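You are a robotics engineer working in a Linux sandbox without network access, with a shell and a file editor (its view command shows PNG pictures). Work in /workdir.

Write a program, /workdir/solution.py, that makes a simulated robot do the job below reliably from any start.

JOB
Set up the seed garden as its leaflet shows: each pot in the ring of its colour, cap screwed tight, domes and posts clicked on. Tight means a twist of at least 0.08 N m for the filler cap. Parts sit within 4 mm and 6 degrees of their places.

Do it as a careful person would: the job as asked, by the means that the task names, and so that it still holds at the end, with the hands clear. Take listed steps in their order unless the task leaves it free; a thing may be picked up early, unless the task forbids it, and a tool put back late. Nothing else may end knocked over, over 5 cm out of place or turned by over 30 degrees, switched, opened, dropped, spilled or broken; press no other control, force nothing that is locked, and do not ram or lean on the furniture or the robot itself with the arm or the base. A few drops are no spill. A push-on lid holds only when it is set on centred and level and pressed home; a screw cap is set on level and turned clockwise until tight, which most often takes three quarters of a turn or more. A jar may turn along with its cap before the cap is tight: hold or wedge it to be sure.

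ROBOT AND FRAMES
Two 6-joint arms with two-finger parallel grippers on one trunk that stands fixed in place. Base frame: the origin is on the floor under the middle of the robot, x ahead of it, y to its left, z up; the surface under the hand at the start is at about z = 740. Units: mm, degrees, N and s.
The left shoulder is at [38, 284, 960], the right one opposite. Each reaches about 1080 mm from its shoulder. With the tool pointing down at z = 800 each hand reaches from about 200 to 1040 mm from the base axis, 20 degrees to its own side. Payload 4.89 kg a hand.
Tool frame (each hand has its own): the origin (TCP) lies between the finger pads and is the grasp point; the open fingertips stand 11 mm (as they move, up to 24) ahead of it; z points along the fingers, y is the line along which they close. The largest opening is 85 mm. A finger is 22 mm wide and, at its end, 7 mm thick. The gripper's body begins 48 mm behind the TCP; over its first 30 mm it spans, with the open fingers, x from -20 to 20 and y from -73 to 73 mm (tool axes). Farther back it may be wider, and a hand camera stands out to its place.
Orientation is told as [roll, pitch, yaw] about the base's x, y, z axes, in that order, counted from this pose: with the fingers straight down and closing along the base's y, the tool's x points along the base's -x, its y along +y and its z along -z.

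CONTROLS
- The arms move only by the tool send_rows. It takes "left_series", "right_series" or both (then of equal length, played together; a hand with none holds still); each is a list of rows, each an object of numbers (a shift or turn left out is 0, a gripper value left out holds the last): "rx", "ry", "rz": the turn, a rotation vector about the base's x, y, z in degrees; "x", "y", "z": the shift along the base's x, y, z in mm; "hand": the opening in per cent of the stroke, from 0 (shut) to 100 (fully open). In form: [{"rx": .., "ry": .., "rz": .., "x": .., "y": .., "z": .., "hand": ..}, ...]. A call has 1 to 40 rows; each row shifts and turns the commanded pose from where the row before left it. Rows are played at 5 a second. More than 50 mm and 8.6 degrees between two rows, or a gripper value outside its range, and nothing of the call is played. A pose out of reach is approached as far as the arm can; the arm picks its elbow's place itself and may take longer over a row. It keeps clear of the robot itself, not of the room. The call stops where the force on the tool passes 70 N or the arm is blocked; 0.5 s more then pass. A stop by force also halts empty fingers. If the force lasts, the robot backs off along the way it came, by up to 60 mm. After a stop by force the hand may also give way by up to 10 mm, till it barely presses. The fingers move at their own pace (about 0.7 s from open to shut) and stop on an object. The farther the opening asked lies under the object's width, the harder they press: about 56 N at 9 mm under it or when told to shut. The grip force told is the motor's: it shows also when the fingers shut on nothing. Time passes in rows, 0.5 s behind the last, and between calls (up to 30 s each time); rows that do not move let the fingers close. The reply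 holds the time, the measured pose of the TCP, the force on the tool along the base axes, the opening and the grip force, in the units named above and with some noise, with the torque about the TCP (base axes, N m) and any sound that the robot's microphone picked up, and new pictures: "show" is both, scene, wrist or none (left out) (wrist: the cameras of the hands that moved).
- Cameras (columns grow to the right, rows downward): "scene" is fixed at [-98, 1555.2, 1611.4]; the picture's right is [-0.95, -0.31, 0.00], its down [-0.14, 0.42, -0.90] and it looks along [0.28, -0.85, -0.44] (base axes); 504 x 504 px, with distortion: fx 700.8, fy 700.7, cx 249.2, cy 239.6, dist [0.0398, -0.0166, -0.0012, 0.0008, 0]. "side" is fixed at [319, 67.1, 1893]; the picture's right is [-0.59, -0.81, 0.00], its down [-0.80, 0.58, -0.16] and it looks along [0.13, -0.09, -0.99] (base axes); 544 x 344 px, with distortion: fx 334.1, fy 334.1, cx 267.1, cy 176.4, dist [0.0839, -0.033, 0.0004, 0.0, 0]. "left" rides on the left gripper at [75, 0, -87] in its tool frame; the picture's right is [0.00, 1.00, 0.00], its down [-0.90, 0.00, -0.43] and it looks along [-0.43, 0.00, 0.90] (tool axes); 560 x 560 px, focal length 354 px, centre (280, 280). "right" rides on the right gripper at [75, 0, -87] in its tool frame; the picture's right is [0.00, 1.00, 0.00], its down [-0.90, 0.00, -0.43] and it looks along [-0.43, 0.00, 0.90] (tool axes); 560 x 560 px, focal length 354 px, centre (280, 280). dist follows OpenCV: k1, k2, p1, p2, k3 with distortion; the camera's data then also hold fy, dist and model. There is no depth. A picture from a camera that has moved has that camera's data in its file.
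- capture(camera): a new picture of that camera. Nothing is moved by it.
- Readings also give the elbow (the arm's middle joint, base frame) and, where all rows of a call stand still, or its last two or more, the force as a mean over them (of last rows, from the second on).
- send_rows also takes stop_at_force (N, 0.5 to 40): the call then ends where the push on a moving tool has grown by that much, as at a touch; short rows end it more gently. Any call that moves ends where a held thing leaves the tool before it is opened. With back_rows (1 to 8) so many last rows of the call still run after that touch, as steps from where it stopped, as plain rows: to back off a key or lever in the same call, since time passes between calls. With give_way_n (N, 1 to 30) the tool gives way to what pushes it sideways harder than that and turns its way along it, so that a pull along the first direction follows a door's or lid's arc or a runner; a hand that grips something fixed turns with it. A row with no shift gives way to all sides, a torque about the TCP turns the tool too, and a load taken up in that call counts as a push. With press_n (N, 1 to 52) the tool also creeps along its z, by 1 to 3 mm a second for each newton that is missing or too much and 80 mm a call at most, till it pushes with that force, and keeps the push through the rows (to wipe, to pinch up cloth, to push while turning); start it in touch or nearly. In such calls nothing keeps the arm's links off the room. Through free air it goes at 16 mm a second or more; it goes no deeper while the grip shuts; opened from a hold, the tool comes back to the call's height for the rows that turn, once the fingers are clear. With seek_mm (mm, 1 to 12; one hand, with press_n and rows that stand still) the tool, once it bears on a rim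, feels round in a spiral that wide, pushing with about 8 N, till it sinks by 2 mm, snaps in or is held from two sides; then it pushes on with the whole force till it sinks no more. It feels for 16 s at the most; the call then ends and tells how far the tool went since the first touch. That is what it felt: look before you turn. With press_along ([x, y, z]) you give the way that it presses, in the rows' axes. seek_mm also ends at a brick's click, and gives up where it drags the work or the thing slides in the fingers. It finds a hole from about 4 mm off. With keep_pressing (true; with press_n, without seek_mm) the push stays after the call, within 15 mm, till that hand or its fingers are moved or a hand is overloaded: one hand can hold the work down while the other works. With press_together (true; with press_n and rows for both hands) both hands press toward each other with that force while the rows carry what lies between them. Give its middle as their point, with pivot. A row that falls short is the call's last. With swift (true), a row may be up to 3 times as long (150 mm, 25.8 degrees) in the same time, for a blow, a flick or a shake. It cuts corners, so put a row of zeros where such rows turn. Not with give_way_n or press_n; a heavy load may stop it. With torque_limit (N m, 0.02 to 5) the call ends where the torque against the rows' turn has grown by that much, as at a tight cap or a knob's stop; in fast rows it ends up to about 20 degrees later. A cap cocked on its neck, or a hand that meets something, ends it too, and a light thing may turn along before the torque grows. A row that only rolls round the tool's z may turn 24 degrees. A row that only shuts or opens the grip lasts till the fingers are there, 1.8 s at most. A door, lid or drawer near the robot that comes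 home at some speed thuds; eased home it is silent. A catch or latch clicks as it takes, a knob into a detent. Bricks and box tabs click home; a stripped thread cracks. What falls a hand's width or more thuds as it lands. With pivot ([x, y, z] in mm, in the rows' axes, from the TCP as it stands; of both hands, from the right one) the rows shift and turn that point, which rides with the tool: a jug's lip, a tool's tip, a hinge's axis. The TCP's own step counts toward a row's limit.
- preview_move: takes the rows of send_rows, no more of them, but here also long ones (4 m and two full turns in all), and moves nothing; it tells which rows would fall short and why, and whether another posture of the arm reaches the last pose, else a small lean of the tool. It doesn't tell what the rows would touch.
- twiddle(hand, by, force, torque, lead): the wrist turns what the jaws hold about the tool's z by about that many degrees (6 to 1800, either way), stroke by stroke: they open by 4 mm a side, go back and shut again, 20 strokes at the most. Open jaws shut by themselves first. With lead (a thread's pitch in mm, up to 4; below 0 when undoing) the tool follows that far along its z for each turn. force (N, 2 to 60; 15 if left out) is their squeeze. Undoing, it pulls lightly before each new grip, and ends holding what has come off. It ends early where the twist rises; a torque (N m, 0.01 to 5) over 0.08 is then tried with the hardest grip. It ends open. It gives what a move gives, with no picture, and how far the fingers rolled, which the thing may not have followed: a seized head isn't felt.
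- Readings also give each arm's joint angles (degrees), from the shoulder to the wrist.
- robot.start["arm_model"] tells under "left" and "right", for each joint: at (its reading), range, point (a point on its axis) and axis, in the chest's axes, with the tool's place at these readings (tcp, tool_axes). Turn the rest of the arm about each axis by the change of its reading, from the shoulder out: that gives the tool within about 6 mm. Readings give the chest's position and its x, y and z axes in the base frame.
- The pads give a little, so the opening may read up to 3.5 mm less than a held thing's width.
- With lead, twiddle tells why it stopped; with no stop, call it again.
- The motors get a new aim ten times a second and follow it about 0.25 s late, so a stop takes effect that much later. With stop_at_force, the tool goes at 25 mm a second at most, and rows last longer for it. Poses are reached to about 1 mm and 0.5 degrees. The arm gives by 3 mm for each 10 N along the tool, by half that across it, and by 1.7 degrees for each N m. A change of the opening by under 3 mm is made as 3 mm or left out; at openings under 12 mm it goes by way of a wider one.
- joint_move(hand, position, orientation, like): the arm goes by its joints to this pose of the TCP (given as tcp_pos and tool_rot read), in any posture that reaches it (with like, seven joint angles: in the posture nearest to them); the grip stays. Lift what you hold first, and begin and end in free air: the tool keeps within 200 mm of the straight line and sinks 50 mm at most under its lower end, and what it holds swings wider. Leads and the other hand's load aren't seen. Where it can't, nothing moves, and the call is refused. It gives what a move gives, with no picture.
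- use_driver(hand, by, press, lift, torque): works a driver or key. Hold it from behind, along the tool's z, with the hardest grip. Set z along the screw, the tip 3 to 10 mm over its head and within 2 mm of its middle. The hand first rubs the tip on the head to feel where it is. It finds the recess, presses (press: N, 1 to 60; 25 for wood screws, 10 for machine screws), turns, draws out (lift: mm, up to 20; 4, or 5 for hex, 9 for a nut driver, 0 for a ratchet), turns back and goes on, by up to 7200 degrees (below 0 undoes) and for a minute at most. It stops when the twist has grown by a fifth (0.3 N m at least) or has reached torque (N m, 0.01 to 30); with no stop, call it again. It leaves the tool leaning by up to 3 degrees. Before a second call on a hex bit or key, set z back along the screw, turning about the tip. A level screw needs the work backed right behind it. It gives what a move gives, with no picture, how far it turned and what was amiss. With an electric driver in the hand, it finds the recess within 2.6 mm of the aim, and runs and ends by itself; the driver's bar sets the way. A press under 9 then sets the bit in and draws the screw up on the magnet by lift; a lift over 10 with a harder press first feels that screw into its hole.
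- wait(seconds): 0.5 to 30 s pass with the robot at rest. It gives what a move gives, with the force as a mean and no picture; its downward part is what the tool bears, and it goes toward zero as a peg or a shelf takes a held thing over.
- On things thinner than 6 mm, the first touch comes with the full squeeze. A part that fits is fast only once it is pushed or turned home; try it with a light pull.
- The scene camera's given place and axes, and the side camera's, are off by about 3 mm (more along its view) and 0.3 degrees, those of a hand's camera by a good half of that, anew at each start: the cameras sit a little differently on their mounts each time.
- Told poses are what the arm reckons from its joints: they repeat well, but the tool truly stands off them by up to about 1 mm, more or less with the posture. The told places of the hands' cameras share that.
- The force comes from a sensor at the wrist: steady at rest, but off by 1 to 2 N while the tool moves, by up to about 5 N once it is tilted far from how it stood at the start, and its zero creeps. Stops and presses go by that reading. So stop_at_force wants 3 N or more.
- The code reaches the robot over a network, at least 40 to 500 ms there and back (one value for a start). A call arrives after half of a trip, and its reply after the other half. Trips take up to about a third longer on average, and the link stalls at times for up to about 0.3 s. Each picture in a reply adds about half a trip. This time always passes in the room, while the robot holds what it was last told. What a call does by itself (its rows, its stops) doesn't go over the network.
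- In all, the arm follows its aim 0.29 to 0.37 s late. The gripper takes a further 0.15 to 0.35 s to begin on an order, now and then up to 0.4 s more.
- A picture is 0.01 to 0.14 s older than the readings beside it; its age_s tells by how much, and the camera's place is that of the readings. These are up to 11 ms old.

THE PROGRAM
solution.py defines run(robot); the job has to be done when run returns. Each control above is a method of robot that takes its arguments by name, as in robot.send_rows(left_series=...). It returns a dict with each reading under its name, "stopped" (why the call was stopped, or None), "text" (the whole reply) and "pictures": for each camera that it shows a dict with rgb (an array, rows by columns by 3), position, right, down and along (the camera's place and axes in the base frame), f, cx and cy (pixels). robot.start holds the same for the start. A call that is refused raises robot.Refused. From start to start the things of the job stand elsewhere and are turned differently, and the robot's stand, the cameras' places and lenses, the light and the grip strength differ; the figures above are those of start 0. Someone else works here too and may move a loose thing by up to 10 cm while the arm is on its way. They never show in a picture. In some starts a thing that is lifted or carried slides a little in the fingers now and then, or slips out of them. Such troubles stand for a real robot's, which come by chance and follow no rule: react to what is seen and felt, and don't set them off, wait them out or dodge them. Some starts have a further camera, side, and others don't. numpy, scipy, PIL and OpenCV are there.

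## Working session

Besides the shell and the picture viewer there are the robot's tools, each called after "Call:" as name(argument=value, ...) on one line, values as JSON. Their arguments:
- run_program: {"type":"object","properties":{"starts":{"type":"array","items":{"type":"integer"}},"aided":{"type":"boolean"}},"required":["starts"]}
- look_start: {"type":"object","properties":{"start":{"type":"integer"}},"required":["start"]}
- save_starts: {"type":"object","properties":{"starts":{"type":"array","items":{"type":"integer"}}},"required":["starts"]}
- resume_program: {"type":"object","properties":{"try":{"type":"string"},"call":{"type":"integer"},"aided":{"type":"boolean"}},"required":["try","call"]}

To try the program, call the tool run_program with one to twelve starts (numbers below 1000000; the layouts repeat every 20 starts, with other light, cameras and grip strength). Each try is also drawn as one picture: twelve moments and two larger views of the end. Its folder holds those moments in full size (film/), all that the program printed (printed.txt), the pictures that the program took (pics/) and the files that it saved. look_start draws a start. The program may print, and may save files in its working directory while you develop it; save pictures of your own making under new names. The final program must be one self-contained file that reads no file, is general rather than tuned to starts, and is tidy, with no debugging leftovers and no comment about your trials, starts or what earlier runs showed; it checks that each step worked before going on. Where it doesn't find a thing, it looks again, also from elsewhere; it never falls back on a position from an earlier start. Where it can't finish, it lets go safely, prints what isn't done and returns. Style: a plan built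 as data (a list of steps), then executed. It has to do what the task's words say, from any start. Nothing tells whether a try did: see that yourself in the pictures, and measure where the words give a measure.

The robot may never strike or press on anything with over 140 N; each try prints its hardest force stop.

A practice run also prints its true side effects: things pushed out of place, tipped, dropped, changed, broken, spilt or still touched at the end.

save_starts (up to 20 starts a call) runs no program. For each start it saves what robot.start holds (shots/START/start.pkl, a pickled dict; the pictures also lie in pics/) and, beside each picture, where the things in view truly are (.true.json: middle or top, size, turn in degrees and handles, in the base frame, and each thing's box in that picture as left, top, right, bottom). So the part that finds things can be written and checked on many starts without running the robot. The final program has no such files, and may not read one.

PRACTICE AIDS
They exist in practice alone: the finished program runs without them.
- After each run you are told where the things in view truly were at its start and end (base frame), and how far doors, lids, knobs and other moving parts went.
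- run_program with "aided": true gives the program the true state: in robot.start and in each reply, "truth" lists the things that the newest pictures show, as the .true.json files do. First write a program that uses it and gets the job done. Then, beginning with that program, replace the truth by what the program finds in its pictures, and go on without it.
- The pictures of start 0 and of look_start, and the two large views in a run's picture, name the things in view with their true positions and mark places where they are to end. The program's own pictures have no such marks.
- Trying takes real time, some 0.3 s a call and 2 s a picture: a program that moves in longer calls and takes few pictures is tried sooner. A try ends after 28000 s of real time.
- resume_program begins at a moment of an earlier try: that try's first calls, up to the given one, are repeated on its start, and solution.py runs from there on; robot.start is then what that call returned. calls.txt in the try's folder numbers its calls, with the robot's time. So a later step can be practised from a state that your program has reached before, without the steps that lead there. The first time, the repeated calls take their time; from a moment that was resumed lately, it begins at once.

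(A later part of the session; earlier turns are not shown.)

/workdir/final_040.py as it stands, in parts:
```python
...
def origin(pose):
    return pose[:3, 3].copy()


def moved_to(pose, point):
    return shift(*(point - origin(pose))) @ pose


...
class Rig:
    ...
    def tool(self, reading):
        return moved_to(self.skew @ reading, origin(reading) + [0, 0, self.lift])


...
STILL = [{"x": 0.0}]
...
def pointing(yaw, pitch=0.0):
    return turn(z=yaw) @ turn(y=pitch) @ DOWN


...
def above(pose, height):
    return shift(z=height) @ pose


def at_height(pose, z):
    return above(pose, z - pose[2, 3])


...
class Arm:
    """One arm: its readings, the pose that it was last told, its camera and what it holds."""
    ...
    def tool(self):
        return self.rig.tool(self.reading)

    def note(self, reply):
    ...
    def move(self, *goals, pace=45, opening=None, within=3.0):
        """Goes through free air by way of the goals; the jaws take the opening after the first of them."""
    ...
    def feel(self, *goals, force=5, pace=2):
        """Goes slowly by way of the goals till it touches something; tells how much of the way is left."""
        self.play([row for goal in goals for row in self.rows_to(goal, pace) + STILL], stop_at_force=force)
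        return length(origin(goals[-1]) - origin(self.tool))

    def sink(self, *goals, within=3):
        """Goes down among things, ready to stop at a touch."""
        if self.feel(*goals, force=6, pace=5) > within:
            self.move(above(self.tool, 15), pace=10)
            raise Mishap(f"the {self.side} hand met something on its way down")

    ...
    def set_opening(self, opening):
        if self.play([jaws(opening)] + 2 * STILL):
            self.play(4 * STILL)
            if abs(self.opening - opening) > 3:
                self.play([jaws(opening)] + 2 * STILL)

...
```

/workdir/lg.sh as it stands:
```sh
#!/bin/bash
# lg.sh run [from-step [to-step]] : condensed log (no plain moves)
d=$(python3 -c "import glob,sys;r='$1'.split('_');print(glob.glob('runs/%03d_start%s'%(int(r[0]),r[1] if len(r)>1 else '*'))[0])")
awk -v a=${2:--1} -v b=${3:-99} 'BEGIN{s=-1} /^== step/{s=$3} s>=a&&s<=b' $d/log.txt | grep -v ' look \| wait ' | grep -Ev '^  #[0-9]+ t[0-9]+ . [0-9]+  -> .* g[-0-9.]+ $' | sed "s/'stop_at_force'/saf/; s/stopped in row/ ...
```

View /workdir/t.png

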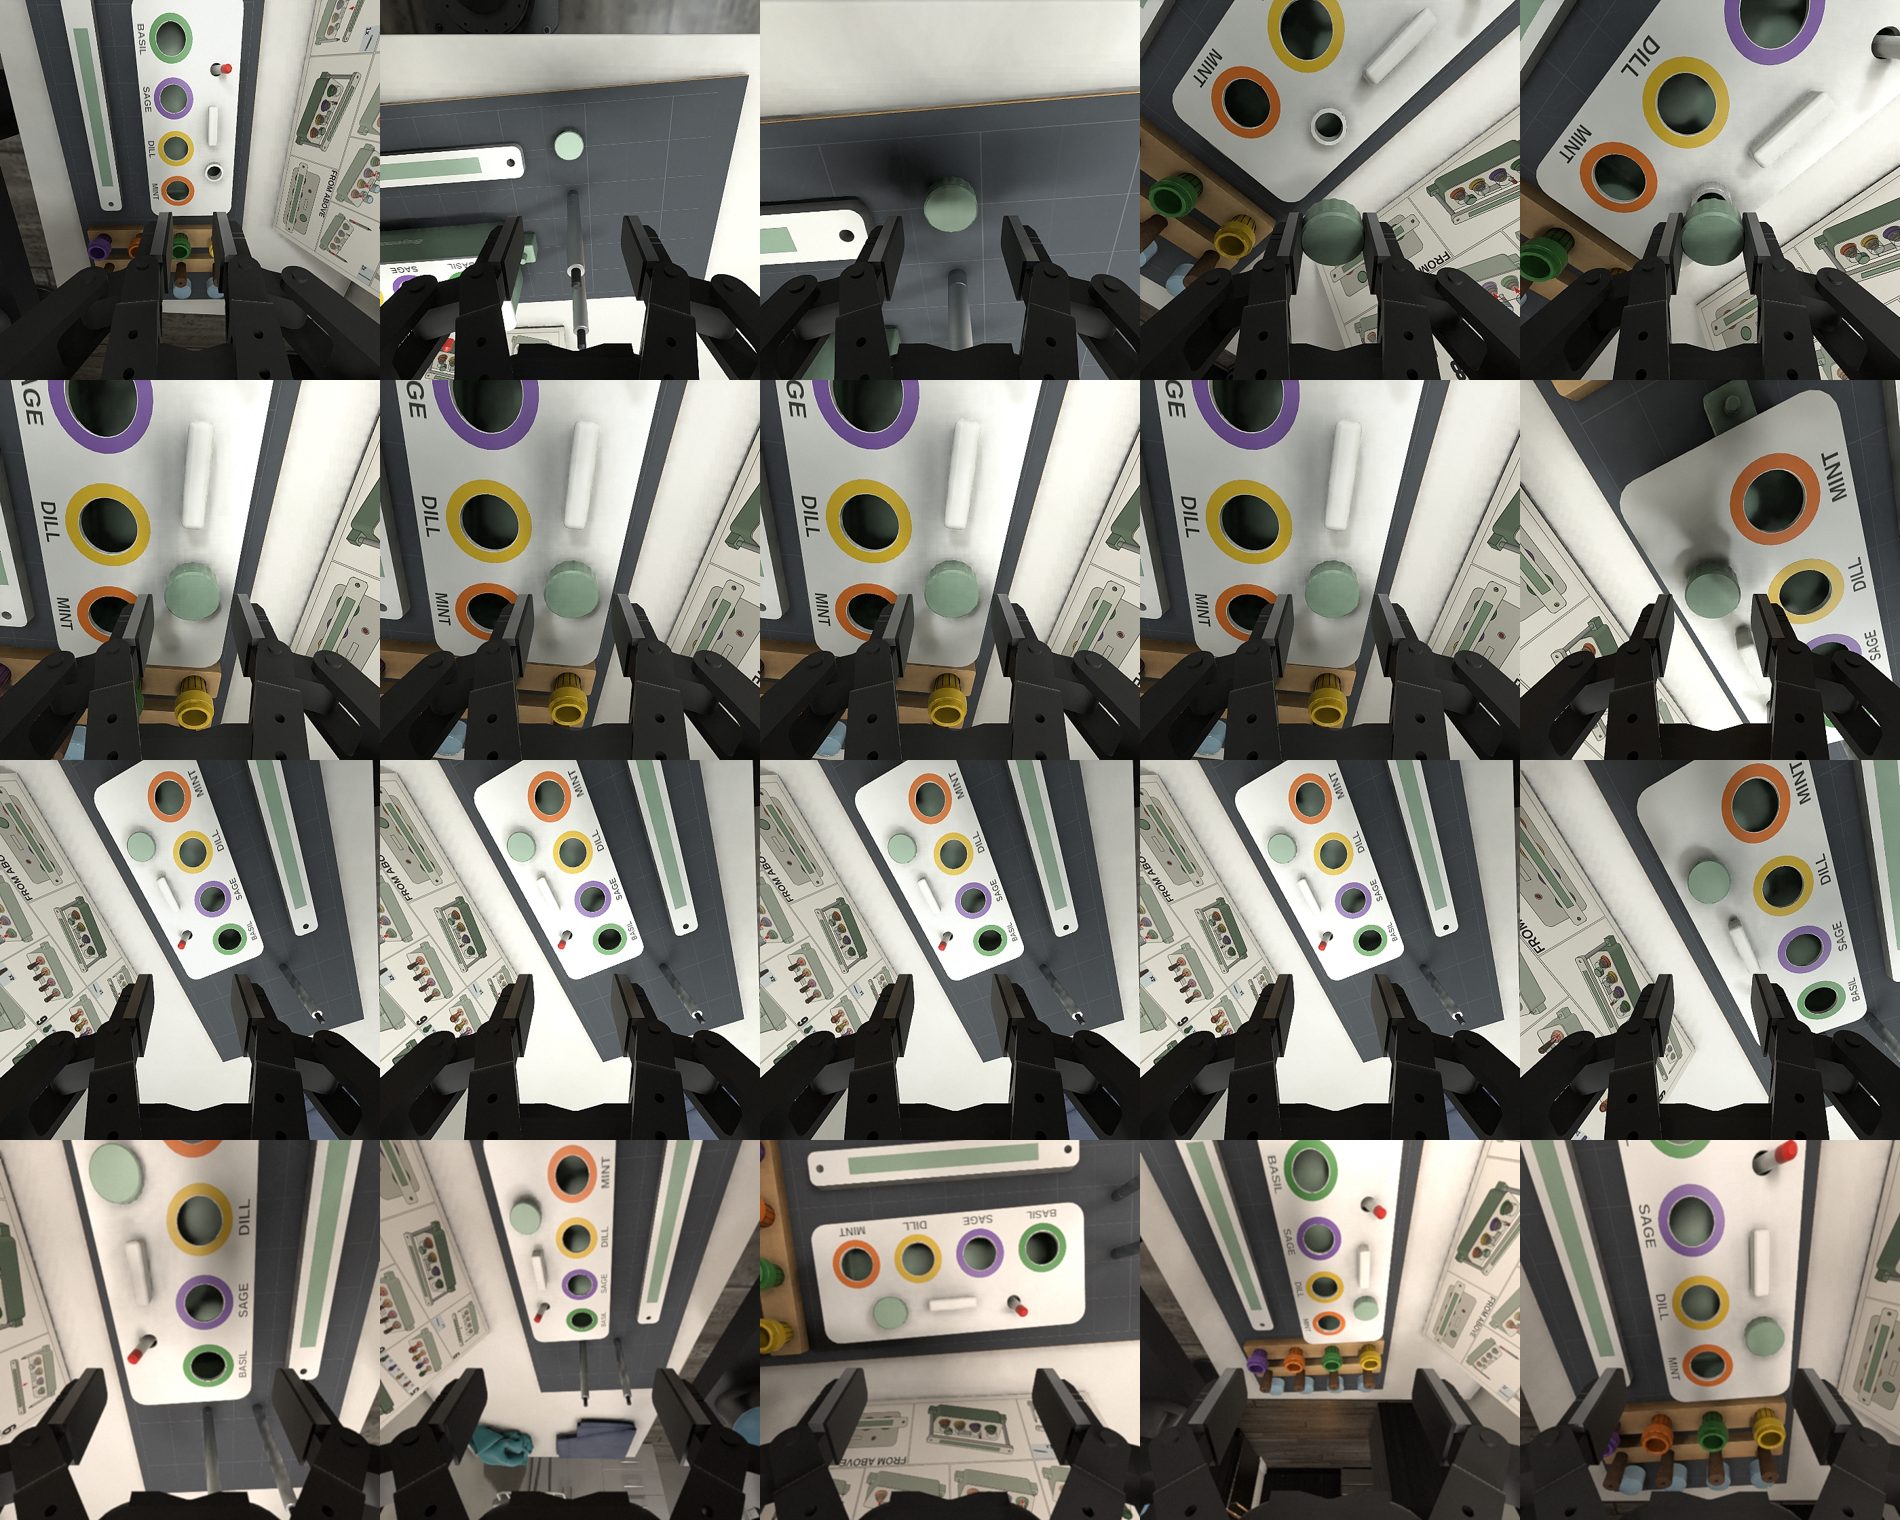

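```bash
cd /workdir && cat > solution.py <<'E'
def run(robot):
    print("\n".join(l for l in robot.start["text"].splitlines() if not l.startswith(("right", "chest"))))
E
```

```text
(no output)
```

Call:
resume_program(try="runs/040_start615", call=51)

```text
start 615: the program ran to its end; ended at 104 s after 0 calls; force stops 0; side effects: none; picture: runs/043_start615/film.png
truly, at the start (base frame, mm): garden tank middle [511.0, 42.0, 787.0], turned -86.0 degrees; level float middle [549.0, 274.0, 790.0], turned -86.0 degrees; grow deck middle [426.0, 382.0, 765.0], turned 4.0 degrees; green net pot middle [506.0, -194.0, 780.0], turned -86.0 degrees; seed sponge middle [360.0, -275.0, 783.0], turned -86.0 degrees; purple net pot middle [355.0, -205.0, 780.0], turned -86.0 degrees; seed sponge middle [436.0, -269.0, 783.0], turned -86.0 degrees; yellow net pot middle [582.0, -188.0, 780.0], turned -86.0 degrees; seed sponge middle [512.0, -263.0, 783.0], turned -86.0 degrees; orange net pot middle [431.0, -199.0, 780.0], turned -86.0 degrees; seed sponge middle [587.0, -258.0, 783.0], turned -86.0 degrees; lamp bar middle [361.0, 31.0, 757.0], turned -86.0 degrees; filler cap middle [330.0, 258.0, 758.0], turned -86.0 degrees; sprouting dome middle [365.0, -344.0, 765.0], turned -86.0 degrees; sprouting dome middle [441.0, -339.0, 765.0], turned -86.0 degrees; sprouting dome middle [517.0, -333.0, 765.0], turned -86.0 degrees
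truly, at the end (base frame, mm): garden tank middle [511.0, 42.0, 787.0], turned -86.0 degrees; level float middle [541.0, 111.0, 812.0], turned -37.0 degrees; grow deck middle [426.0, 382.0, 765.0], turned 4.0 degrees; green net pot middle [506.0, -194.0, 780.0], turned -86.0 degrees; seed sponge middle [360.0, -275.0, 783.0], turned -86.0 degrees; purple net pot middle [355.0, -205.0, 780.0], turned -86.0 degrees; seed sponge middle [436.0, -269.0, 783.0], turned -86.0 degrees; yellow net pot middle [582.0, -188.0, 780.0], turned -86.0 degrees; seed sponge middle [512.0, -263.0, 783.0], turned -86.0 degrees; orange net pot middle [431.0, -199.0, 780.0], turned -86.0 degrees; seed sponge middle [587.0, -258.0, 783.0], turned -86.0 degrees; lamp bar middle [361.0, 31.0, 757.0], turned -86.0 degrees; filler cap middle [330.0, 258.0, 758.0], turned -86.0 degrees; sprouting dome middle [365.0, -344.0, 765.0], turned -86.0 degrees; sprouting dome middle [441.0, -339.0, 765.0], turned -86.0 degrees; sprouting dome middle [517.0, -333.0, 765.0], turned -86.0 degrees
time_s: 103.8
left_tcp_pos: [541.2, 111.3, 888.2]
left_tool_rot: [-0.1, 0.1, 4.1]
left_force: [-0.4, -0.3, -0.3]
left_mean force: [-0.71, -0.28, -0.21]
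left_wrist_torque: [0.04, -0.09, -0.01]
left_grip_width: 19.6
left_grasp_force: 0.1
left_joint angles: [19.1, 19.1, 0.0, 107.0, 126.1, 89.9, 23.2]
left_elbow: [188.8, 368.0, 1361.8]
left joints allow a turn about the tool's z of: [190.0, -150.0]
```

Call:
resume_program(try="runs/040_start615", call=74)

```text
start 615: the program ran to its end; ended at 141 s after 0 calls; force stops 0; side effects: sowing deck is still touched; picture: runs/044_start615/film.png
truly, at the start (base frame, mm): garden tank middle [511.0, 42.0, 787.0], turned -86.0 degrees; level float middle [549.0, 274.0, 790.0], turned -86.0 degrees; grow deck middle [426.0, 382.0, 765.0], turned 4.0 degrees; green net pot middle [506.0, -194.0, 780.0], turned -86.0 degrees; seed sponge middle [360.0, -275.0, 783.0], turned -86.0 degrees; purple net pot middle [355.0, -205.0, 780.0], turned -86.0 degrees; seed sponge middle [436.0, -269.0, 783.0], turned -86.0 degrees; yellow net pot middle [582.0, -188.0, 780.0], turned -86.0 degrees; seed sponge middle [512.0, -263.0, 783.0], turned -86.0 degrees; orange net pot middle [431.0, -199.0, 780.0], turned -86.0 degrees; seed sponge middle [587.0, -258.0, 783.0], turned -86.0 degrees; lamp bar middle [361.0, 31.0, 757.0], turned -86.0 degrees; filler cap middle [330.0, 258.0, 758.0], turned -86.0 degrees; sprouting dome middle [365.0, -344.0, 765.0], turned -86.0 degrees; sprouting dome middle [441.0, -339.0, 765.0], turned -86.0 degrees; sprouting dome middle [517.0, -333.0, 765.0], turned -86.0 degrees
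truly, at the end (base frame, mm): garden tank middle [510.0, 41.0, 787.0], turned -85.0 degrees; level float middle [540.0, 110.0, 823.0], turned -46.0 degrees; grow deck middle [511.0, 41.0, 834.0], turned -85.0 degrees; green net pot middle [506.0, -194.0, 780.0], turned -86.0 degrees; seed sponge middle [360.0, -275.0, 783.0], turned -86.0 degrees; purple net pot middle [355.0, -205.0, 780.0], turned -86.0 degrees; seed sponge middle [436.0, -269.0, 783.0], turned -86.0 degrees; yellow net pot middle [582.0, -188.0, 780.0], turned -86.0 degrees; seed sponge middle [512.0, -263.0, 783.0], turned -86.0 degrees; orange net pot middle [431.0, -199.0, 780.0], turned -86.0 degrees; seed sponge middle [587.0, -258.0, 783.0], turned -86.0 degrees; lamp bar middle [361.0, 31.0, 757.0], turned -86.0 degrees; filler cap middle [330.0, 258.0, 758.0], turned -86.0 degrees; sprouting dome middle [365.0, -344.0, 765.0], turned -86.0 degrees; sprouting dome middle [441.0, -339.0, 765.0], turned -86.0 degrees; sprouting dome middle [517.0, -333.0, 765.0], turned -86.0 degrees
time_s: 140.9
left_tcp_pos: [541.1, 43.6, 855.4]
left_tool_rot: [0.0, 0.0, -85.8]
left_force: [-1.7, -0.1, -2.0]
left_wrist_torque: [-0.04, 0.01, 0.21]
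left_grip_width: 12.1
left_grasp_force: 44.0
left_joint angles: [25.4, 26.3, 0.0, 102.1, 128.5, 90.0, -60.5]
left_elbow: [226.9, 333.2, 1341.1]
left joints allow a turn about the tool's z of: [110.0, -230.0]
stopped in row 22 (left hand): the force on the tool changed by as much as was asked; the commanded pose now lies on the row's line, as far along as the tool got
```

Call:
resume_program(try="runs/040_start615", call=73)

```text
start 615: the program ran to its end; ended at 136 s after 0 calls; force stops 0; side effects: sowing deck is still touched; picture: runs/045_start615/film.png
truly, at the start (base frame, mm): garden tank middle [511.0, 42.0, 787.0], turned -86.0 degrees; level float middle [549.0, 274.0, 790.0], turned -86.0 degrees; grow deck middle [426.0, 382.0, 765.0], turned 4.0 degrees; green net pot middle [506.0, -194.0, 780.0], turned -86.0 degrees; seed sponge middle [360.0, -275.0, 783.0], turned -86.0 degrees; purple net pot middle [355.0, -205.0, 780.0], turned -86.0 degrees; seed sponge middle [436.0, -269.0, 783.0], turned -86.0 degrees; yellow net pot middle [582.0, -188.0, 780.0], turned -86.0 degrees; seed sponge middle [512.0, -263.0, 783.0], turned -86.0 degrees; orange net pot middle [431.0, -199.0, 780.0], turned -86.0 degrees; seed sponge middle [587.0, -258.0, 783.0], turned -86.0 degrees; lamp bar middle [361.0, 31.0, 757.0], turned -86.0 degrees; filler cap middle [330.0, 258.0, 758.0], turned -86.0 degrees; sprouting dome middle [365.0, -344.0, 765.0], turned -86.0 degrees; sprouting dome middle [441.0, -339.0, 765.0], turned -86.0 degrees; sprouting dome middle [517.0, -333.0, 765.0], turned -86.0 degrees
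truly, at the end (base frame, mm): garden tank middle [511.0, 42.0, 787.0], turned -86.0 degrees; level float middle [541.0, 111.0, 812.0], turned -37.0 degrees; grow deck middle [511.0, 42.0, 871.0], turned -86.0 degrees; green net pot middle [506.0, -194.0, 780.0], turned -86.0 degrees; seed sponge middle [360.0, -275.0, 783.0], turned -86.0 degrees; purple net pot middle [355.0, -205.0, 780.0], turned -86.0 degrees; seed sponge middle [436.0, -269.0, 783.0], turned -86.0 degrees; yellow net pot middle [582.0, -188.0, 780.0], turned -86.0 degrees; seed sponge middle [512.0, -263.0, 783.0], turned -86.0 degrees; orange net pot middle [431.0, -199.0, 780.0], turned -86.0 degrees; seed sponge middle [587.0, -258.0, 783.0], turned -86.0 degrees; lamp bar middle [361.0, 31.0, 757.0], turned -86.0 degrees; filler cap middle [330.0, 258.0, 758.0], turned -86.0 degrees; sprouting dome middle [365.0, -344.0, 765.0], turned -86.0 degrees; sprouting dome middle [441.0, -339.0, 765.0], turned -86.0 degrees; sprouting dome middle [517.0, -333.0, 765.0], turned -86.0 degrees
time_s: 135.9
left_tcp_pos: [541.5, 43.6, 893.5]
left_tool_rot: [0.2, 0.1, -86.1]
left_force: [0.1, -0.4, -1.7]
left_mean force: [-0.08, -0.29, -1.78]
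left_wrist_torque: [0.08, -0.03, 0.03]
left_grip_width: 12.1
left_grasp_force: 44.0
left_joint angles: [25.4, 23.3, 0.0, 100.0, 123.4, 90.1, -60.7]
left_elbow: [208.8, 342.0, 1349.8]
left joints allow a turn about the tool's z of: [110.0, -230.0]
```

```bash
cd /workdir && python3 - <<'E'
from PIL import Image
d='runs/040_start615/pics/'
W=Image.new('RGB',(4*460,460))
for i,(n,b) in enumerate([('064',(220,190,350,330)),('067',(220,100,350,240)),('085',(230,80,360,210)),('094',(240,80,370,210))]):
    W.paste(Image.open(d+n+'_left.png').crop(b).resize((460,460),Image.LANCZOS),(i*460,0))
W.save('t.png')
E
W=220 ./lg.sh 33_200 1 1
```

```text
== step 1 deck -> tank  (call 55, real 364s)
  #57 t124 l 13 [32.0] -> [465.9 467.2 908.4] [0.1 -0.1 -0.3] F[0.5 0.5 -0.8] T[-0.040 0.030 0.000] w32.3 g0.0 
     follow deck [58] 0.98 [465.8 436.1 751.1] h-0.1 l0.0 d[0.2 -0.2 0.0] 
  #60 t130 l 18 {saf: 6} -> [466.1 467.3 824.9] [0.1 -0.1 -0.3] F[-0.6 0.5 0.7] T[-0.070 -0.080 0.010] w32.3 g0.1 
     follow deck [58, 61] 0.98 [465.7 436.0 751.1] h-0.2 l0.0 d[-0.0 -0.2 0.0] 
  #62 t134 l 11 {saf: 6} -> [466.1 467.0 788.9] [0.1 -0.1 -0.3] F[-0.4 0.1 0.6] T[-0.030 -0.050 -0.010] w32.3 g0.1 
  #63 t136 l 3 [0.0] -> [466.2 467.1 789.0] [0.0 0.4 -0.2] F[-0.4 0.3 1.3] T[-0.150 -0.310 -0.040] w12.0 g50.4 
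     follow tank [67] 0.80 [523.8 91.5 751.1] h-90.2 l0.0 d[0.1 0.4 0.0] 
     load deck [67] 0.90 [546.9 -0.5 999.0] h-0.3 l0.4 d[0.4 1.0 0.1] in hand [0.5 -30.2 38.0] [0.2 -0.3 0.0]
     load deck [70] 0.96 [524.9 92.0 875.3] h-89.9 l0.4 d[0.0 0.1 -0.0] in hand [0.5 -30.1 37.9] [0.2 -0.4 -0.1]
  #75 t157 l 25 {saf: 5} -> [554.1 90.4 857.0] [0.0 0.3 -90.3] F[-0.7 -0.1 0.8] T[0.010 0.140 -0.020] w12.0 g50.9 row 23: TOUCH
  #76 t159 l 3 [22.0] -> [554.1 90.4 857.1] [0.0 0.3 -90.3] F[-0.3 -0.2 -0.1] T[0.030 -0.030 0.010] w22.4 g0.0 
     sits deck [81, 78] 0.98 [524.0 91.6 819.4] h-90.2 l0.2 d[0.2 0.1 0.0] 
     sits deck [81] 1.00 [524.0 91.8 819.3] h-90.3 l0.0 d[0.2 0.2 0.0] 
```

View /workdir/t.png

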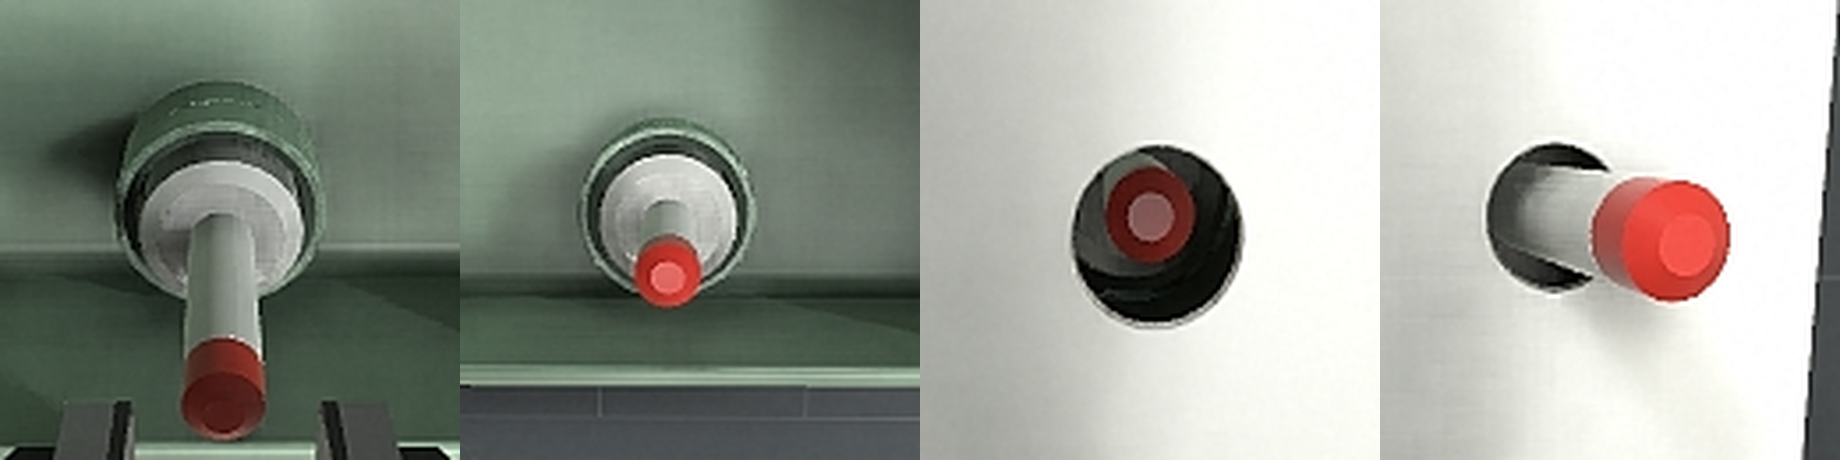

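```bash
cd /workdir && cp final_040.py solution.py && cat >> solution.py <<'E'


def run(robot):
    robot.start = dict(robot.start); robot.start["pictures"] = {s: {"position": [0, 0, 0], "right": [1, 0, 0], "down": [0, 1, 0], "along": [0, 0, 1]} for s in ("left", "right")}
    arm = Arm(robot, "left")
    top = moved_to(pointing(-86), [539.3, 109.8, 750 + 22.3 + 79 + 24])
    arm.move(at_height(arm.aim, 930), above(top, 55), opening=0)
    for k in range(3):
        arm.move(above(top, 23), within=1.5)
        arm.feel(above(top, -5))
        proud = arm.tool[2, 3] - top[2, 3]; print("proud", round(proud, 1))
        if proud < 4: break
        r = arm.note(robot.send_rows(left_series=7 * STILL, press_n=8, seek_mm=3, press_along=[0, 0, -1])); arm.aim = arm.tool
        print(np.round(origin(arm.tool) - origin(top), 1), r["left_force"], r["text"].splitlines()[-1][:200])
    arm.move(above(arm.tool, 30), pace=20)
E
```

```text
(no output)
```

Call:
resume_program(try="runs/040_start615", call=80)

```text
start 615: the program ran to its end; ended at 181 s after 7 calls; force stops 0; side effects: none; picture: runs/046_start615/film.png
truly, at the start (base frame, mm): garden tank middle [511.0, 42.0, 787.0], turned -86.0 degrees; level float middle [549.0, 274.0, 790.0], turned -86.0 degrees; grow deck middle [426.0, 382.0, 765.0], turned 4.0 degrees; green net pot middle [506.0, -194.0, 780.0], turned -86.0 degrees; seed sponge middle [360.0, -275.0, 783.0], turned -86.0 degrees; purple net pot middle [355.0, -205.0, 780.0], turned -86.0 degrees; seed sponge middle [436.0, -269.0, 783.0], turned -86.0 degrees; yellow net pot middle [582.0, -188.0, 780.0], turned -86.0 degrees; seed sponge middle [512.0, -263.0, 783.0], turned -86.0 degrees; orange net pot middle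 [431.0, -199.0, 780.0], turned -86.0 degrees; seed sponge middle [587.0, -258.0, 783.0], turned -86.0 degrees; lamp bar middle [361.0, 31.0, 757.0], turned -86.0 degrees; filler cap middle [330.0, 258.0, 758.0], turned -86.0 degrees; sprouting dome middle [365.0, -344.0, 765.0], turned -86.0 degrees; sprouting dome middle [441.0, -339.0, 765.0], turned -86.0 degrees; sprouting dome middle [517.0, -333.0, 765.0], turned -86.0 degrees
truly, at the end (base frame, mm): garden tank middle [510.0, 41.0, 787.0], turned -85.0 degrees; level float middle [537.0, 110.0, 824.0], turned -46.0 degrees; grow deck middle [511.0, 41.0, 833.0], turned -85.0 degrees; green net pot middle [506.0, -194.0, 780.0], turned -86.0 degrees; seed sponge middle [360.0, -275.0, 783.0], turned -86.0 degrees; purple net pot middle [355.0, -205.0, 780.0], turned -86.0 degrees; seed sponge middle [436.0, -269.0, 783.0], turned -86.0 degrees; yellow net pot middle [582.0, -188.0, 780.0], turned -86.0 degrees; seed sponge middle [512.0, -263.0, 783.0], turned -86.0 degrees; orange net pot middle [431.0, -199.0, 780.0], turned -86.0 degrees; seed sponge middle [587.0, -258.0, 783.0], turned -86.0 degrees; lamp bar middle [361.0, 31.0, 757.0], turned -86.0 degrees; filler cap middle [330.0, 258.0, 758.0], turned -86.0 degrees; sprouting dome middle [365.0, -344.0, 765.0], turned -86.0 degrees; sprouting dome middle [441.0, -339.0, 765.0], turned -86.0 degrees; sprouting dome middle [517.0, -333.0, 765.0], turned -86.0 degrees
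proud 4.8
[ -2.8  -1.5 -12.7] [-0.8, -0.3, 0.2] stopped in row 7 (left hand): it sank and bears again, or is held from two sides; the commanded pose is now the measured one
proud -4.8
```

```bash
cd /workdir && cp final_040.py solution.py && cat >> solution.py <<'E'


def run(robot):
    robot.start = dict(robot.start); robot.start["pictures"] = {s: {"position": [0, 0, 0], "right": [1, 0, 0], "down": [0, 1, 0], "along": [0, 0, 1]} for s in ("left", "right")}
    arm = Arm(robot, "left")
    top = moved_to(pointing(-86), [539.3, 109.8, 750 + 22.3 + 79 + 24])
    arm.move(at_height(arm.aim, 930), above(top, 55), opening=0)
    arm.move(above(top, 23), within=1.5)
    def show(tag):
        r = robot.wait(seconds=0.5); c = robot.capture(camera="left")
        t = [t for t in c.get("truth", []) if "float" in t["name"]]
        print(tag, np.round(origin(arm.tool) - origin(top), 1), r["left_mean force"], r["left_grip_width"], t and (t[0]["centre"], t[0]["tilt"], t[0].get("size")))
    show("over")
    for z in (14, 11, 8, 5, 2, 0):
        arm.feel(above(top, z)); show(z)
    arm.move(above(arm.tool, 30), pace=20); show("up")
E
```

```text
(no output)
```

Call:
resume_program(try="runs/040_start615", call=80, aided=true)

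```text
start 615: the program ran to its end; ended at 173 s after 25 calls; force stops 0; side effects: none; picture: runs/047_start615/film.png
truly, at the start (base frame, mm): garden tank middle [511.0, 42.0, 787.0], turned -86.0 degrees; level float middle [549.0, 274.0, 790.0], turned -86.0 degrees; grow deck middle [426.0, 382.0, 765.0], turned 4.0 degrees; green net pot middle [506.0, -194.0, 780.0], turned -86.0 degrees; seed sponge middle [360.0, -275.0, 783.0], turned -86.0 degrees; purple net pot middle [355.0, -205.0, 780.0], turned -86.0 degrees; seed sponge middle [436.0, -269.0, 783.0], turned -86.0 degrees; yellow net pot middle [582.0, -188.0, 780.0], turned -86.0 degrees; seed sponge middle [512.0, -263.0, 783.0], turned -86.0 degrees; orange net pot middle [431.0, -199.0, 780.0], turned -86.0 degrees; seed sponge middle [587.0, -258.0, 783.0], turned -86.0 degrees; lamp bar middle [361.0, 31.0, 757.0], turned -86.0 degrees; filler cap middle [330.0, 258.0, 758.0], turned -86.0 degrees; sprouting dome middle [365.0, -344.0, 765.0], turned -86.0 degrees; sprouting dome middle [441.0, -339.0, 765.0], turned -86.0 degrees; sprouting dome middle [517.0, -333.0, 765.0], turned -86.0 degrees
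truly, at the end (base frame, mm): garden tank middle [510.0, 41.0, 787.0], turned -85.0 degrees; level float middle [540.0, 110.0, 823.0], turned -43.0 degrees; grow deck middle [511.0, 41.0, 833.0], turned -85.0 degrees; green net pot middle [506.0, -194.0, 780.0], turned -86.0 degrees; seed sponge middle [360.0, -275.0, 783.0], turned -86.0 degrees; purple net pot middle [355.0, -205.0, 780.0], turned -86.0 degrees; seed sponge middle [436.0, -269.0, 783.0], turned -86.0 degrees; yellow net pot middle [582.0, -188.0, 780.0], turned -86.0 degrees; seed sponge middle [512.0, -263.0, 783.0], turned -86.0 degrees; orange net pot middle [431.0, -199.0, 780.0], turned -86.0 degrees; seed sponge middle [587.0, -258.0, 783.0], turned -86.0 degrees; lamp bar middle [361.0, 31.0, 757.0], turned -86.0 degrees; filler cap middle [330.0, 258.0, 758.0], turned -86.0 degrees; sprouting dome middle [365.0, -344.0, 765.0], turned -86.0 degrees; sprouting dome middle [441.0, -339.0, 765.0], turned -86.0 degrees; sprouting dome middle [517.0, -333.0, 765.0], turned -86.0 degrees
over [ 0.1 -0.6 23.3] [-0.22, -0.43, -0.16] 0.0 ([540.0, 110.0, 823.0], 14, [26.0, 26.0, 80.0])
14 [ 0.1 -0.6 14.1] [-0.07, 0.03, 0.41] 0.0 ([540.0, 110.0, 823.0], 14, [26.0, 26.0, 80.0])
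11 [ 0.  -0.5 11.1] [-0.66, -0.05, 0.41] 0.0 ([540.0, 110.0, 823.0], 14, [26.0, 26.0, 80.0])
8 [ 0.1 -0.6  8.4] [-0.3, -0.4, 0.31] 0.0 ([540.0, 110.0, 823.0], 14, [26.0, 26.0, 80.0])
5 [ 0.1 -0.2  4.9] [-0.56, -0.53, 0.02] 0.0 ([540.0, 110.0, 823.0], 16, [26.0, 26.0, 80.0])
2 [ 0.5 -0.3  4.6] [-0.45, -0.42, 0.56] 0.0 ([540.0, 110.0, 823.0], 16, [26.0, 26.0, 80.0])
0 [ 0.5 -0.3  4.6] [-0.26, -0.26, 0.36] 0.0 ([540.0, 110.0, 823.0], 16, [26.0, 26.0, 80.0])
up [ 0.6 -0.6 35. ] [-0.14, 0.02, -0.27] 0.0 ([540.0, 110.0, 823.0], 17, [26.0, 26.0, 80.0])
```

```bash
cd /workdir && cp final_040.py solution.py && cat >> solution.py <<'E'


def run(robot):
    def show(r):
        c = robot.capture(camera="left")
        T = {t["name"]: t for t in c.get("truth", [])}
        print(r["left_tcp_pos"][2], r["left_force"], r["left_wrist_torque"], *[(T[n]["centre"], T[n]["tilt"]) for n in ("level float", "garden tank") if n in T], "STOP" * bool(r["stopped"]))
    for k in range(13):
        show(robot.send_rows(left_series=[{"z": -1.96}] * (2 if k < 8 else 1), stop_at_force=5))
E
```

```text
(no output)
```

Call:
resume_program(try="runs/040_start615", call=73, aided=true)

```text
start 615: the program ran to its end; ended at 152 s after 26 calls; force stops 0; side effects: sowing deck is still touched; picture: runs/048_start615/film.png
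truly, at the start (base frame, mm): garden tank middle [511.0, 42.0, 787.0], turned -86.0 degrees; level float middle [549.0, 274.0, 790.0], turned -86.0 degrees; grow deck middle [426.0, 382.0, 765.0], turned 4.0 degrees; green net pot middle [506.0, -194.0, 780.0], turned -86.0 degrees; seed sponge middle [360.0, -275.0, 783.0], turned -86.0 degrees; purple net pot middle [355.0, -205.0, 780.0], turned -86.0 degrees; seed sponge middle [436.0, -269.0, 783.0], turned -86.0 degrees; yellow net pot middle [582.0, -188.0, 780.0], turned -86.0 degrees; seed sponge middle [512.0, -263.0, 783.0], turned -86.0 degrees; orange net pot middle [431.0, -199.0, 780.0], turned -86.0 degrees; seed sponge middle [587.0, -258.0, 783.0], turned -86.0 degrees; lamp bar middle [361.0, 31.0, 757.0], turned -86.0 degrees; filler cap middle [330.0, 258.0, 758.0], turned -86.0 degrees; sprouting dome middle [365.0, -344.0, 765.0], turned -86.0 degrees; sprouting dome middle [441.0, -339.0, 765.0], turned -86.0 degrees; sprouting dome middle [517.0, -333.0, 765.0], turned -86.0 degrees
truly, at the end (base frame, mm): garden tank middle [511.0, 42.0, 787.0], turned -86.0 degrees; level float middle [541.0, 111.0, 812.0], turned -37.0 degrees; grow deck middle [511.0, 42.0, 833.0], turned -86.0 degrees; green net pot middle [506.0, -194.0, 780.0], turned -86.0 degrees; seed sponge middle [360.0, -275.0, 783.0], turned -86.0 degrees; purple net pot middle [355.0, -205.0, 780.0], turned -86.0 degrees; seed sponge middle [436.0, -269.0, 783.0], turned -86.0 degrees; yellow net pot middle [582.0, -188.0, 780.0], turned -86.0 degrees; seed sponge middle [512.0, -263.0, 783.0], turned -86.0 degrees; orange net pot middle [431.0, -199.0, 780.0], turned -86.0 degrees; seed sponge middle [587.0, -258.0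, 783.0], turned -86.0 degrees; lamp bar middle [361.0, 31.0, 757.0], turned -86.0 degrees; filler cap middle [330.0, 258.0, 758.0], turned -86.0 degrees; sprouting dome middle [365.0, -344.0, 765.0], turned -86.0 degrees; sprouting dome middle [441.0, -339.0, 765.0], turned -86.0 degrees; sprouting dome middle [517.0, -333.0, 765.0], turned -86.0 degrees
889.3 [-0.1, 0.1, -1.4] [0.0, -0.05, 0.03] ([541.0, 111.0, 812.0], 0) ([511.0, 42.0, 787.0], 0) 
885.4 [-0.1, -0.6, -1.7] [0.1, -0.07, 0.03] ([541.0, 111.0, 812.0], 0) ([511.0, 42.0, 787.0], 0) 
881.5 [-0.5, 0.0, -1.8] [0.01, -0.12, 0.02] ([541.0, 111.0, 812.0], 0) ([511.0, 42.0, 787.0], 0) 
877.6 [-0.3, 0.0, -2.1] [0.03, -0.08, 0.02] ([541.0, 111.0, 812.0], 0) ([511.0, 42.0, 787.0], 0) 
873.7 [0.2, -0.2, -1.8] [0.04, -0.02, 0.0] ([541.0, 111.0, 812.0], 0) ([511.0, 42.0, 787.0], 0) 
869.9 [0.1, -0.5, -2.2] [0.06, -0.04, 0.02] ([541.0, 111.0, 812.0], 0) ([511.0, 42.0, 787.0], 0) 
865.8 [-0.2, -0.4, -1.3] [0.06, -0.08, 0.02] ([541.0, 111.0, 812.0], 0) ([511.0, 42.0, 787.0], 0) 
861.4 [-0.2, -0.1, -1.8] [0.01, -0.08, 0.03] ([541.0, 111.0, 812.0], 0) ([511.0, 42.0, 787.0], 0) 
860.0 [0.1, 0.0, -1.5] [0.0, -0.05, 0.02] ([541.0, 111.0, 812.0], 0) ([511.0, 42.0, 787.0], 0) 
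857.7 [-0.1, -0.3, -1.5] [0.07, -0.08, 0.02] ([541.0, 111.0, 812.0], 0) ([511.0, 42.0, 787.0], 0) 
855.8 [0.0, 0.1, -0.7] [0.13, 0.0, 0.03] ([541.0, 111.0, 812.0], 0) ([511.0, 42.0, 787.0], 0) 
855.4 [-0.4, 0.0, 2.7] [0.05, 0.07, 0.04] ([541.0, 111.0, 812.0], 0) ([511.0, 42.0, 787.0], 0) 
855.4 [0.1, -0.1, 0.3] [-0.14, 0.06, 0.03] ([541.0, 111.0, 812.0], 0) ([511.0, 42.0, 787.0], 0) STOP
```

```bash
cd /workdir && cp final_040.py solution.py && cat >> solution.py <<'E'


def run(robot):
    robot.start = dict(robot.start); robot.start["pictures"] = {s: {"position": [0, 0, 0], "right": [1, 0, 0], "down": [0, 1, 0], "along": [0, 0, 1]} for s in ("left", "right")}
    arm = Arm(robot, "left")
    def show(tag):
        r = robot.wait(seconds=0.5); c = robot.capture(camera="left")
        T = {t["name"]: t for t in c.get("truth", [])}
        print(tag, r["left_mean force"], r["left_grip_width"], *[(T[n]["centre"], T[n]["tilt"]) for n in ("level float", "garden tank") if n in T])
    for yaw in (-40, 50, -40, 50):
        tool = moved_to(pointing(yaw), [539.3, 109.8, 856.5])
        arm.move(at_height(arm.aim, 910), at_height(tool, 910), opening=40)
        arm.sink(tool); show("down")
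        arm.set_opening(8); show("shut")
        arm.set_opening(40); show("open")
    arm.move(above(arm.tool, 50), pace=20); show("up")
E
```

```text
(no output)
```

Call:
resume_program(try="runs/040_start615", call=80, aided=true)

```text
start 615: the program ran to its end; ended at 210 s after 43 calls; force stops 0; side effects: none; picture: runs/049_start615/film.png
truly, at the start (base frame, mm): garden tank middle [511.0, 42.0, 787.0], turned -86.0 degrees; level float middle [549.0, 274.0, 790.0], turned -86.0 degrees; grow deck middle [426.0, 382.0, 765.0], turned 4.0 degrees; green net pot middle [506.0, -194.0, 780.0], turned -86.0 degrees; seed sponge middle [360.0, -275.0, 783.0], turned -86.0 degrees; purple net pot middle [355.0, -205.0, 780.0], turned -86.0 degrees; seed sponge middle [436.0, -269.0, 783.0], turned -86.0 degrees; yellow net pot middle [582.0, -188.0, 780.0], turned -86.0 degrees; seed sponge middle [512.0, -263.0, 783.0], turned -86.0 degrees; orange net pot middle [431.0, -199.0, 780.0], turned -86.0 degrees; seed sponge middle [587.0, -258.0, 783.0], turned -86.0 degrees; lamp bar middle [361.0, 31.0, 757.0], turned -86.0 degrees; filler cap middle [330.0, 258.0, 758.0], turned -86.0 degrees; sprouting dome middle [365.0, -344.0, 765.0], turned -86.0 degrees; sprouting dome middle [441.0, -339.0, 765.0], turned -86.0 degrees; sprouting dome middle [517.0, -333.0, 765.0], turned -86.0 degrees
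truly, at the end (base frame, mm): garden tank middle [510.0, 41.0, 787.0], turned -85.0 degrees; level float middle [538.0, 109.0, 812.0], turned -59.0 degrees; grow deck middle [511.0, 42.0, 833.0], turned -85.0 degrees; green net pot middle [506.0, -194.0, 780.0], turned -86.0 degrees; seed sponge middle [360.0, -275.0, 783.0], turned -86.0 degrees; purple net pot middle [355.0, -205.0, 780.0], turned -86.0 degrees; seed sponge middle [436.0, -269.0, 783.0], turned -86.0 degrees; yellow net pot middle [582.0, -188.0, 780.0], turned -86.0 degrees; seed sponge middle [512.0, -263.0, 783.0], turned -86.0 degrees; orange net pot middle [431.0, -199.0, 780.0], turned -86.0 degrees; seed sponge middle [587.0, -258.0, 783.0], turned -86.0 degrees; lamp bar middle [361.0, 31.0, 757.0], turned -86.0 degrees; filler cap middle [330.0, 258.0, 758.0], turned -86.0 degrees; sprouting dome middle [365.0, -344.0, 765.0], turned -86.0 degrees; sprouting dome middle [441.0, -339.0, 765.0], turned -86.0 degrees; sprouting dome middle [517.0, -333.0, 765.0], turned -86.0 degrees
down [-0.13, -0.09, 0.35] 40.5 ([540.0, 110.0, 823.0], 14) ([510.0, 41.0, 787.0], 0)
shut [-0.14, -0.09, 0.37] 10.0 ([539.0, 109.0, 824.0], 9) ([510.0, 41.0, 787.0], 0)
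open [-0.16, -0.07, 0.36] 39.6 ([541.0, 108.0, 822.0], 10) ([510.0, 41.0, 787.0], 0)
down [-0.01, -0.1, 0.07] 39.6 ([541.0, 108.0, 822.0], 10) ([510.0, 41.0, 787.0], 0)
shut [0.07, 0.07, -0.07] 9.5 ([540.0, 110.0, 823.0], 3) ([510.0, 41.0, 787.0], 0)
open [0.09, 0.06, -0.16] 39.6 ([538.0, 110.0, 812.0], 0) ([510.0, 41.0, 787.0], 0)
down [-0.36, 0.34, -0.08] 39.6 ([538.0, 110.0, 812.0], 0) ([510.0, 41.0, 787.0], 0)
shut [-0.36, 0.35, -0.11] 10.0 ([538.0, 110.0, 812.0], 1) ([510.0, 41.0, 787.0], 0)
open [-0.37, 0.37, -0.11] 39.6 ([538.0, 110.0, 812.0], 0) ([510.0, 41.0, 787.0], 0)
down [-0.7, 0.13, -0.16] 39.6 ([538.0, 110.0, 812.0], 0) ([510.0, 41.0, 787.0], 0)
shut [-0.71, -0.08, 0.06] 10.0 ([538.0, 109.0, 812.0], 1) ([510.0, 41.0, 787.0], 0)
open [-0.65, -0.08, 0.02] 39.6 ([538.0, 109.0, 812.0], 0) ([510.0, 41.0, 787.0], 0)
up [-0.15, 0.17, -0.21] 39.6 ([538.0, 109.0, 812.0], 0) ([510.0, 41.0, 787.0], 0)
```

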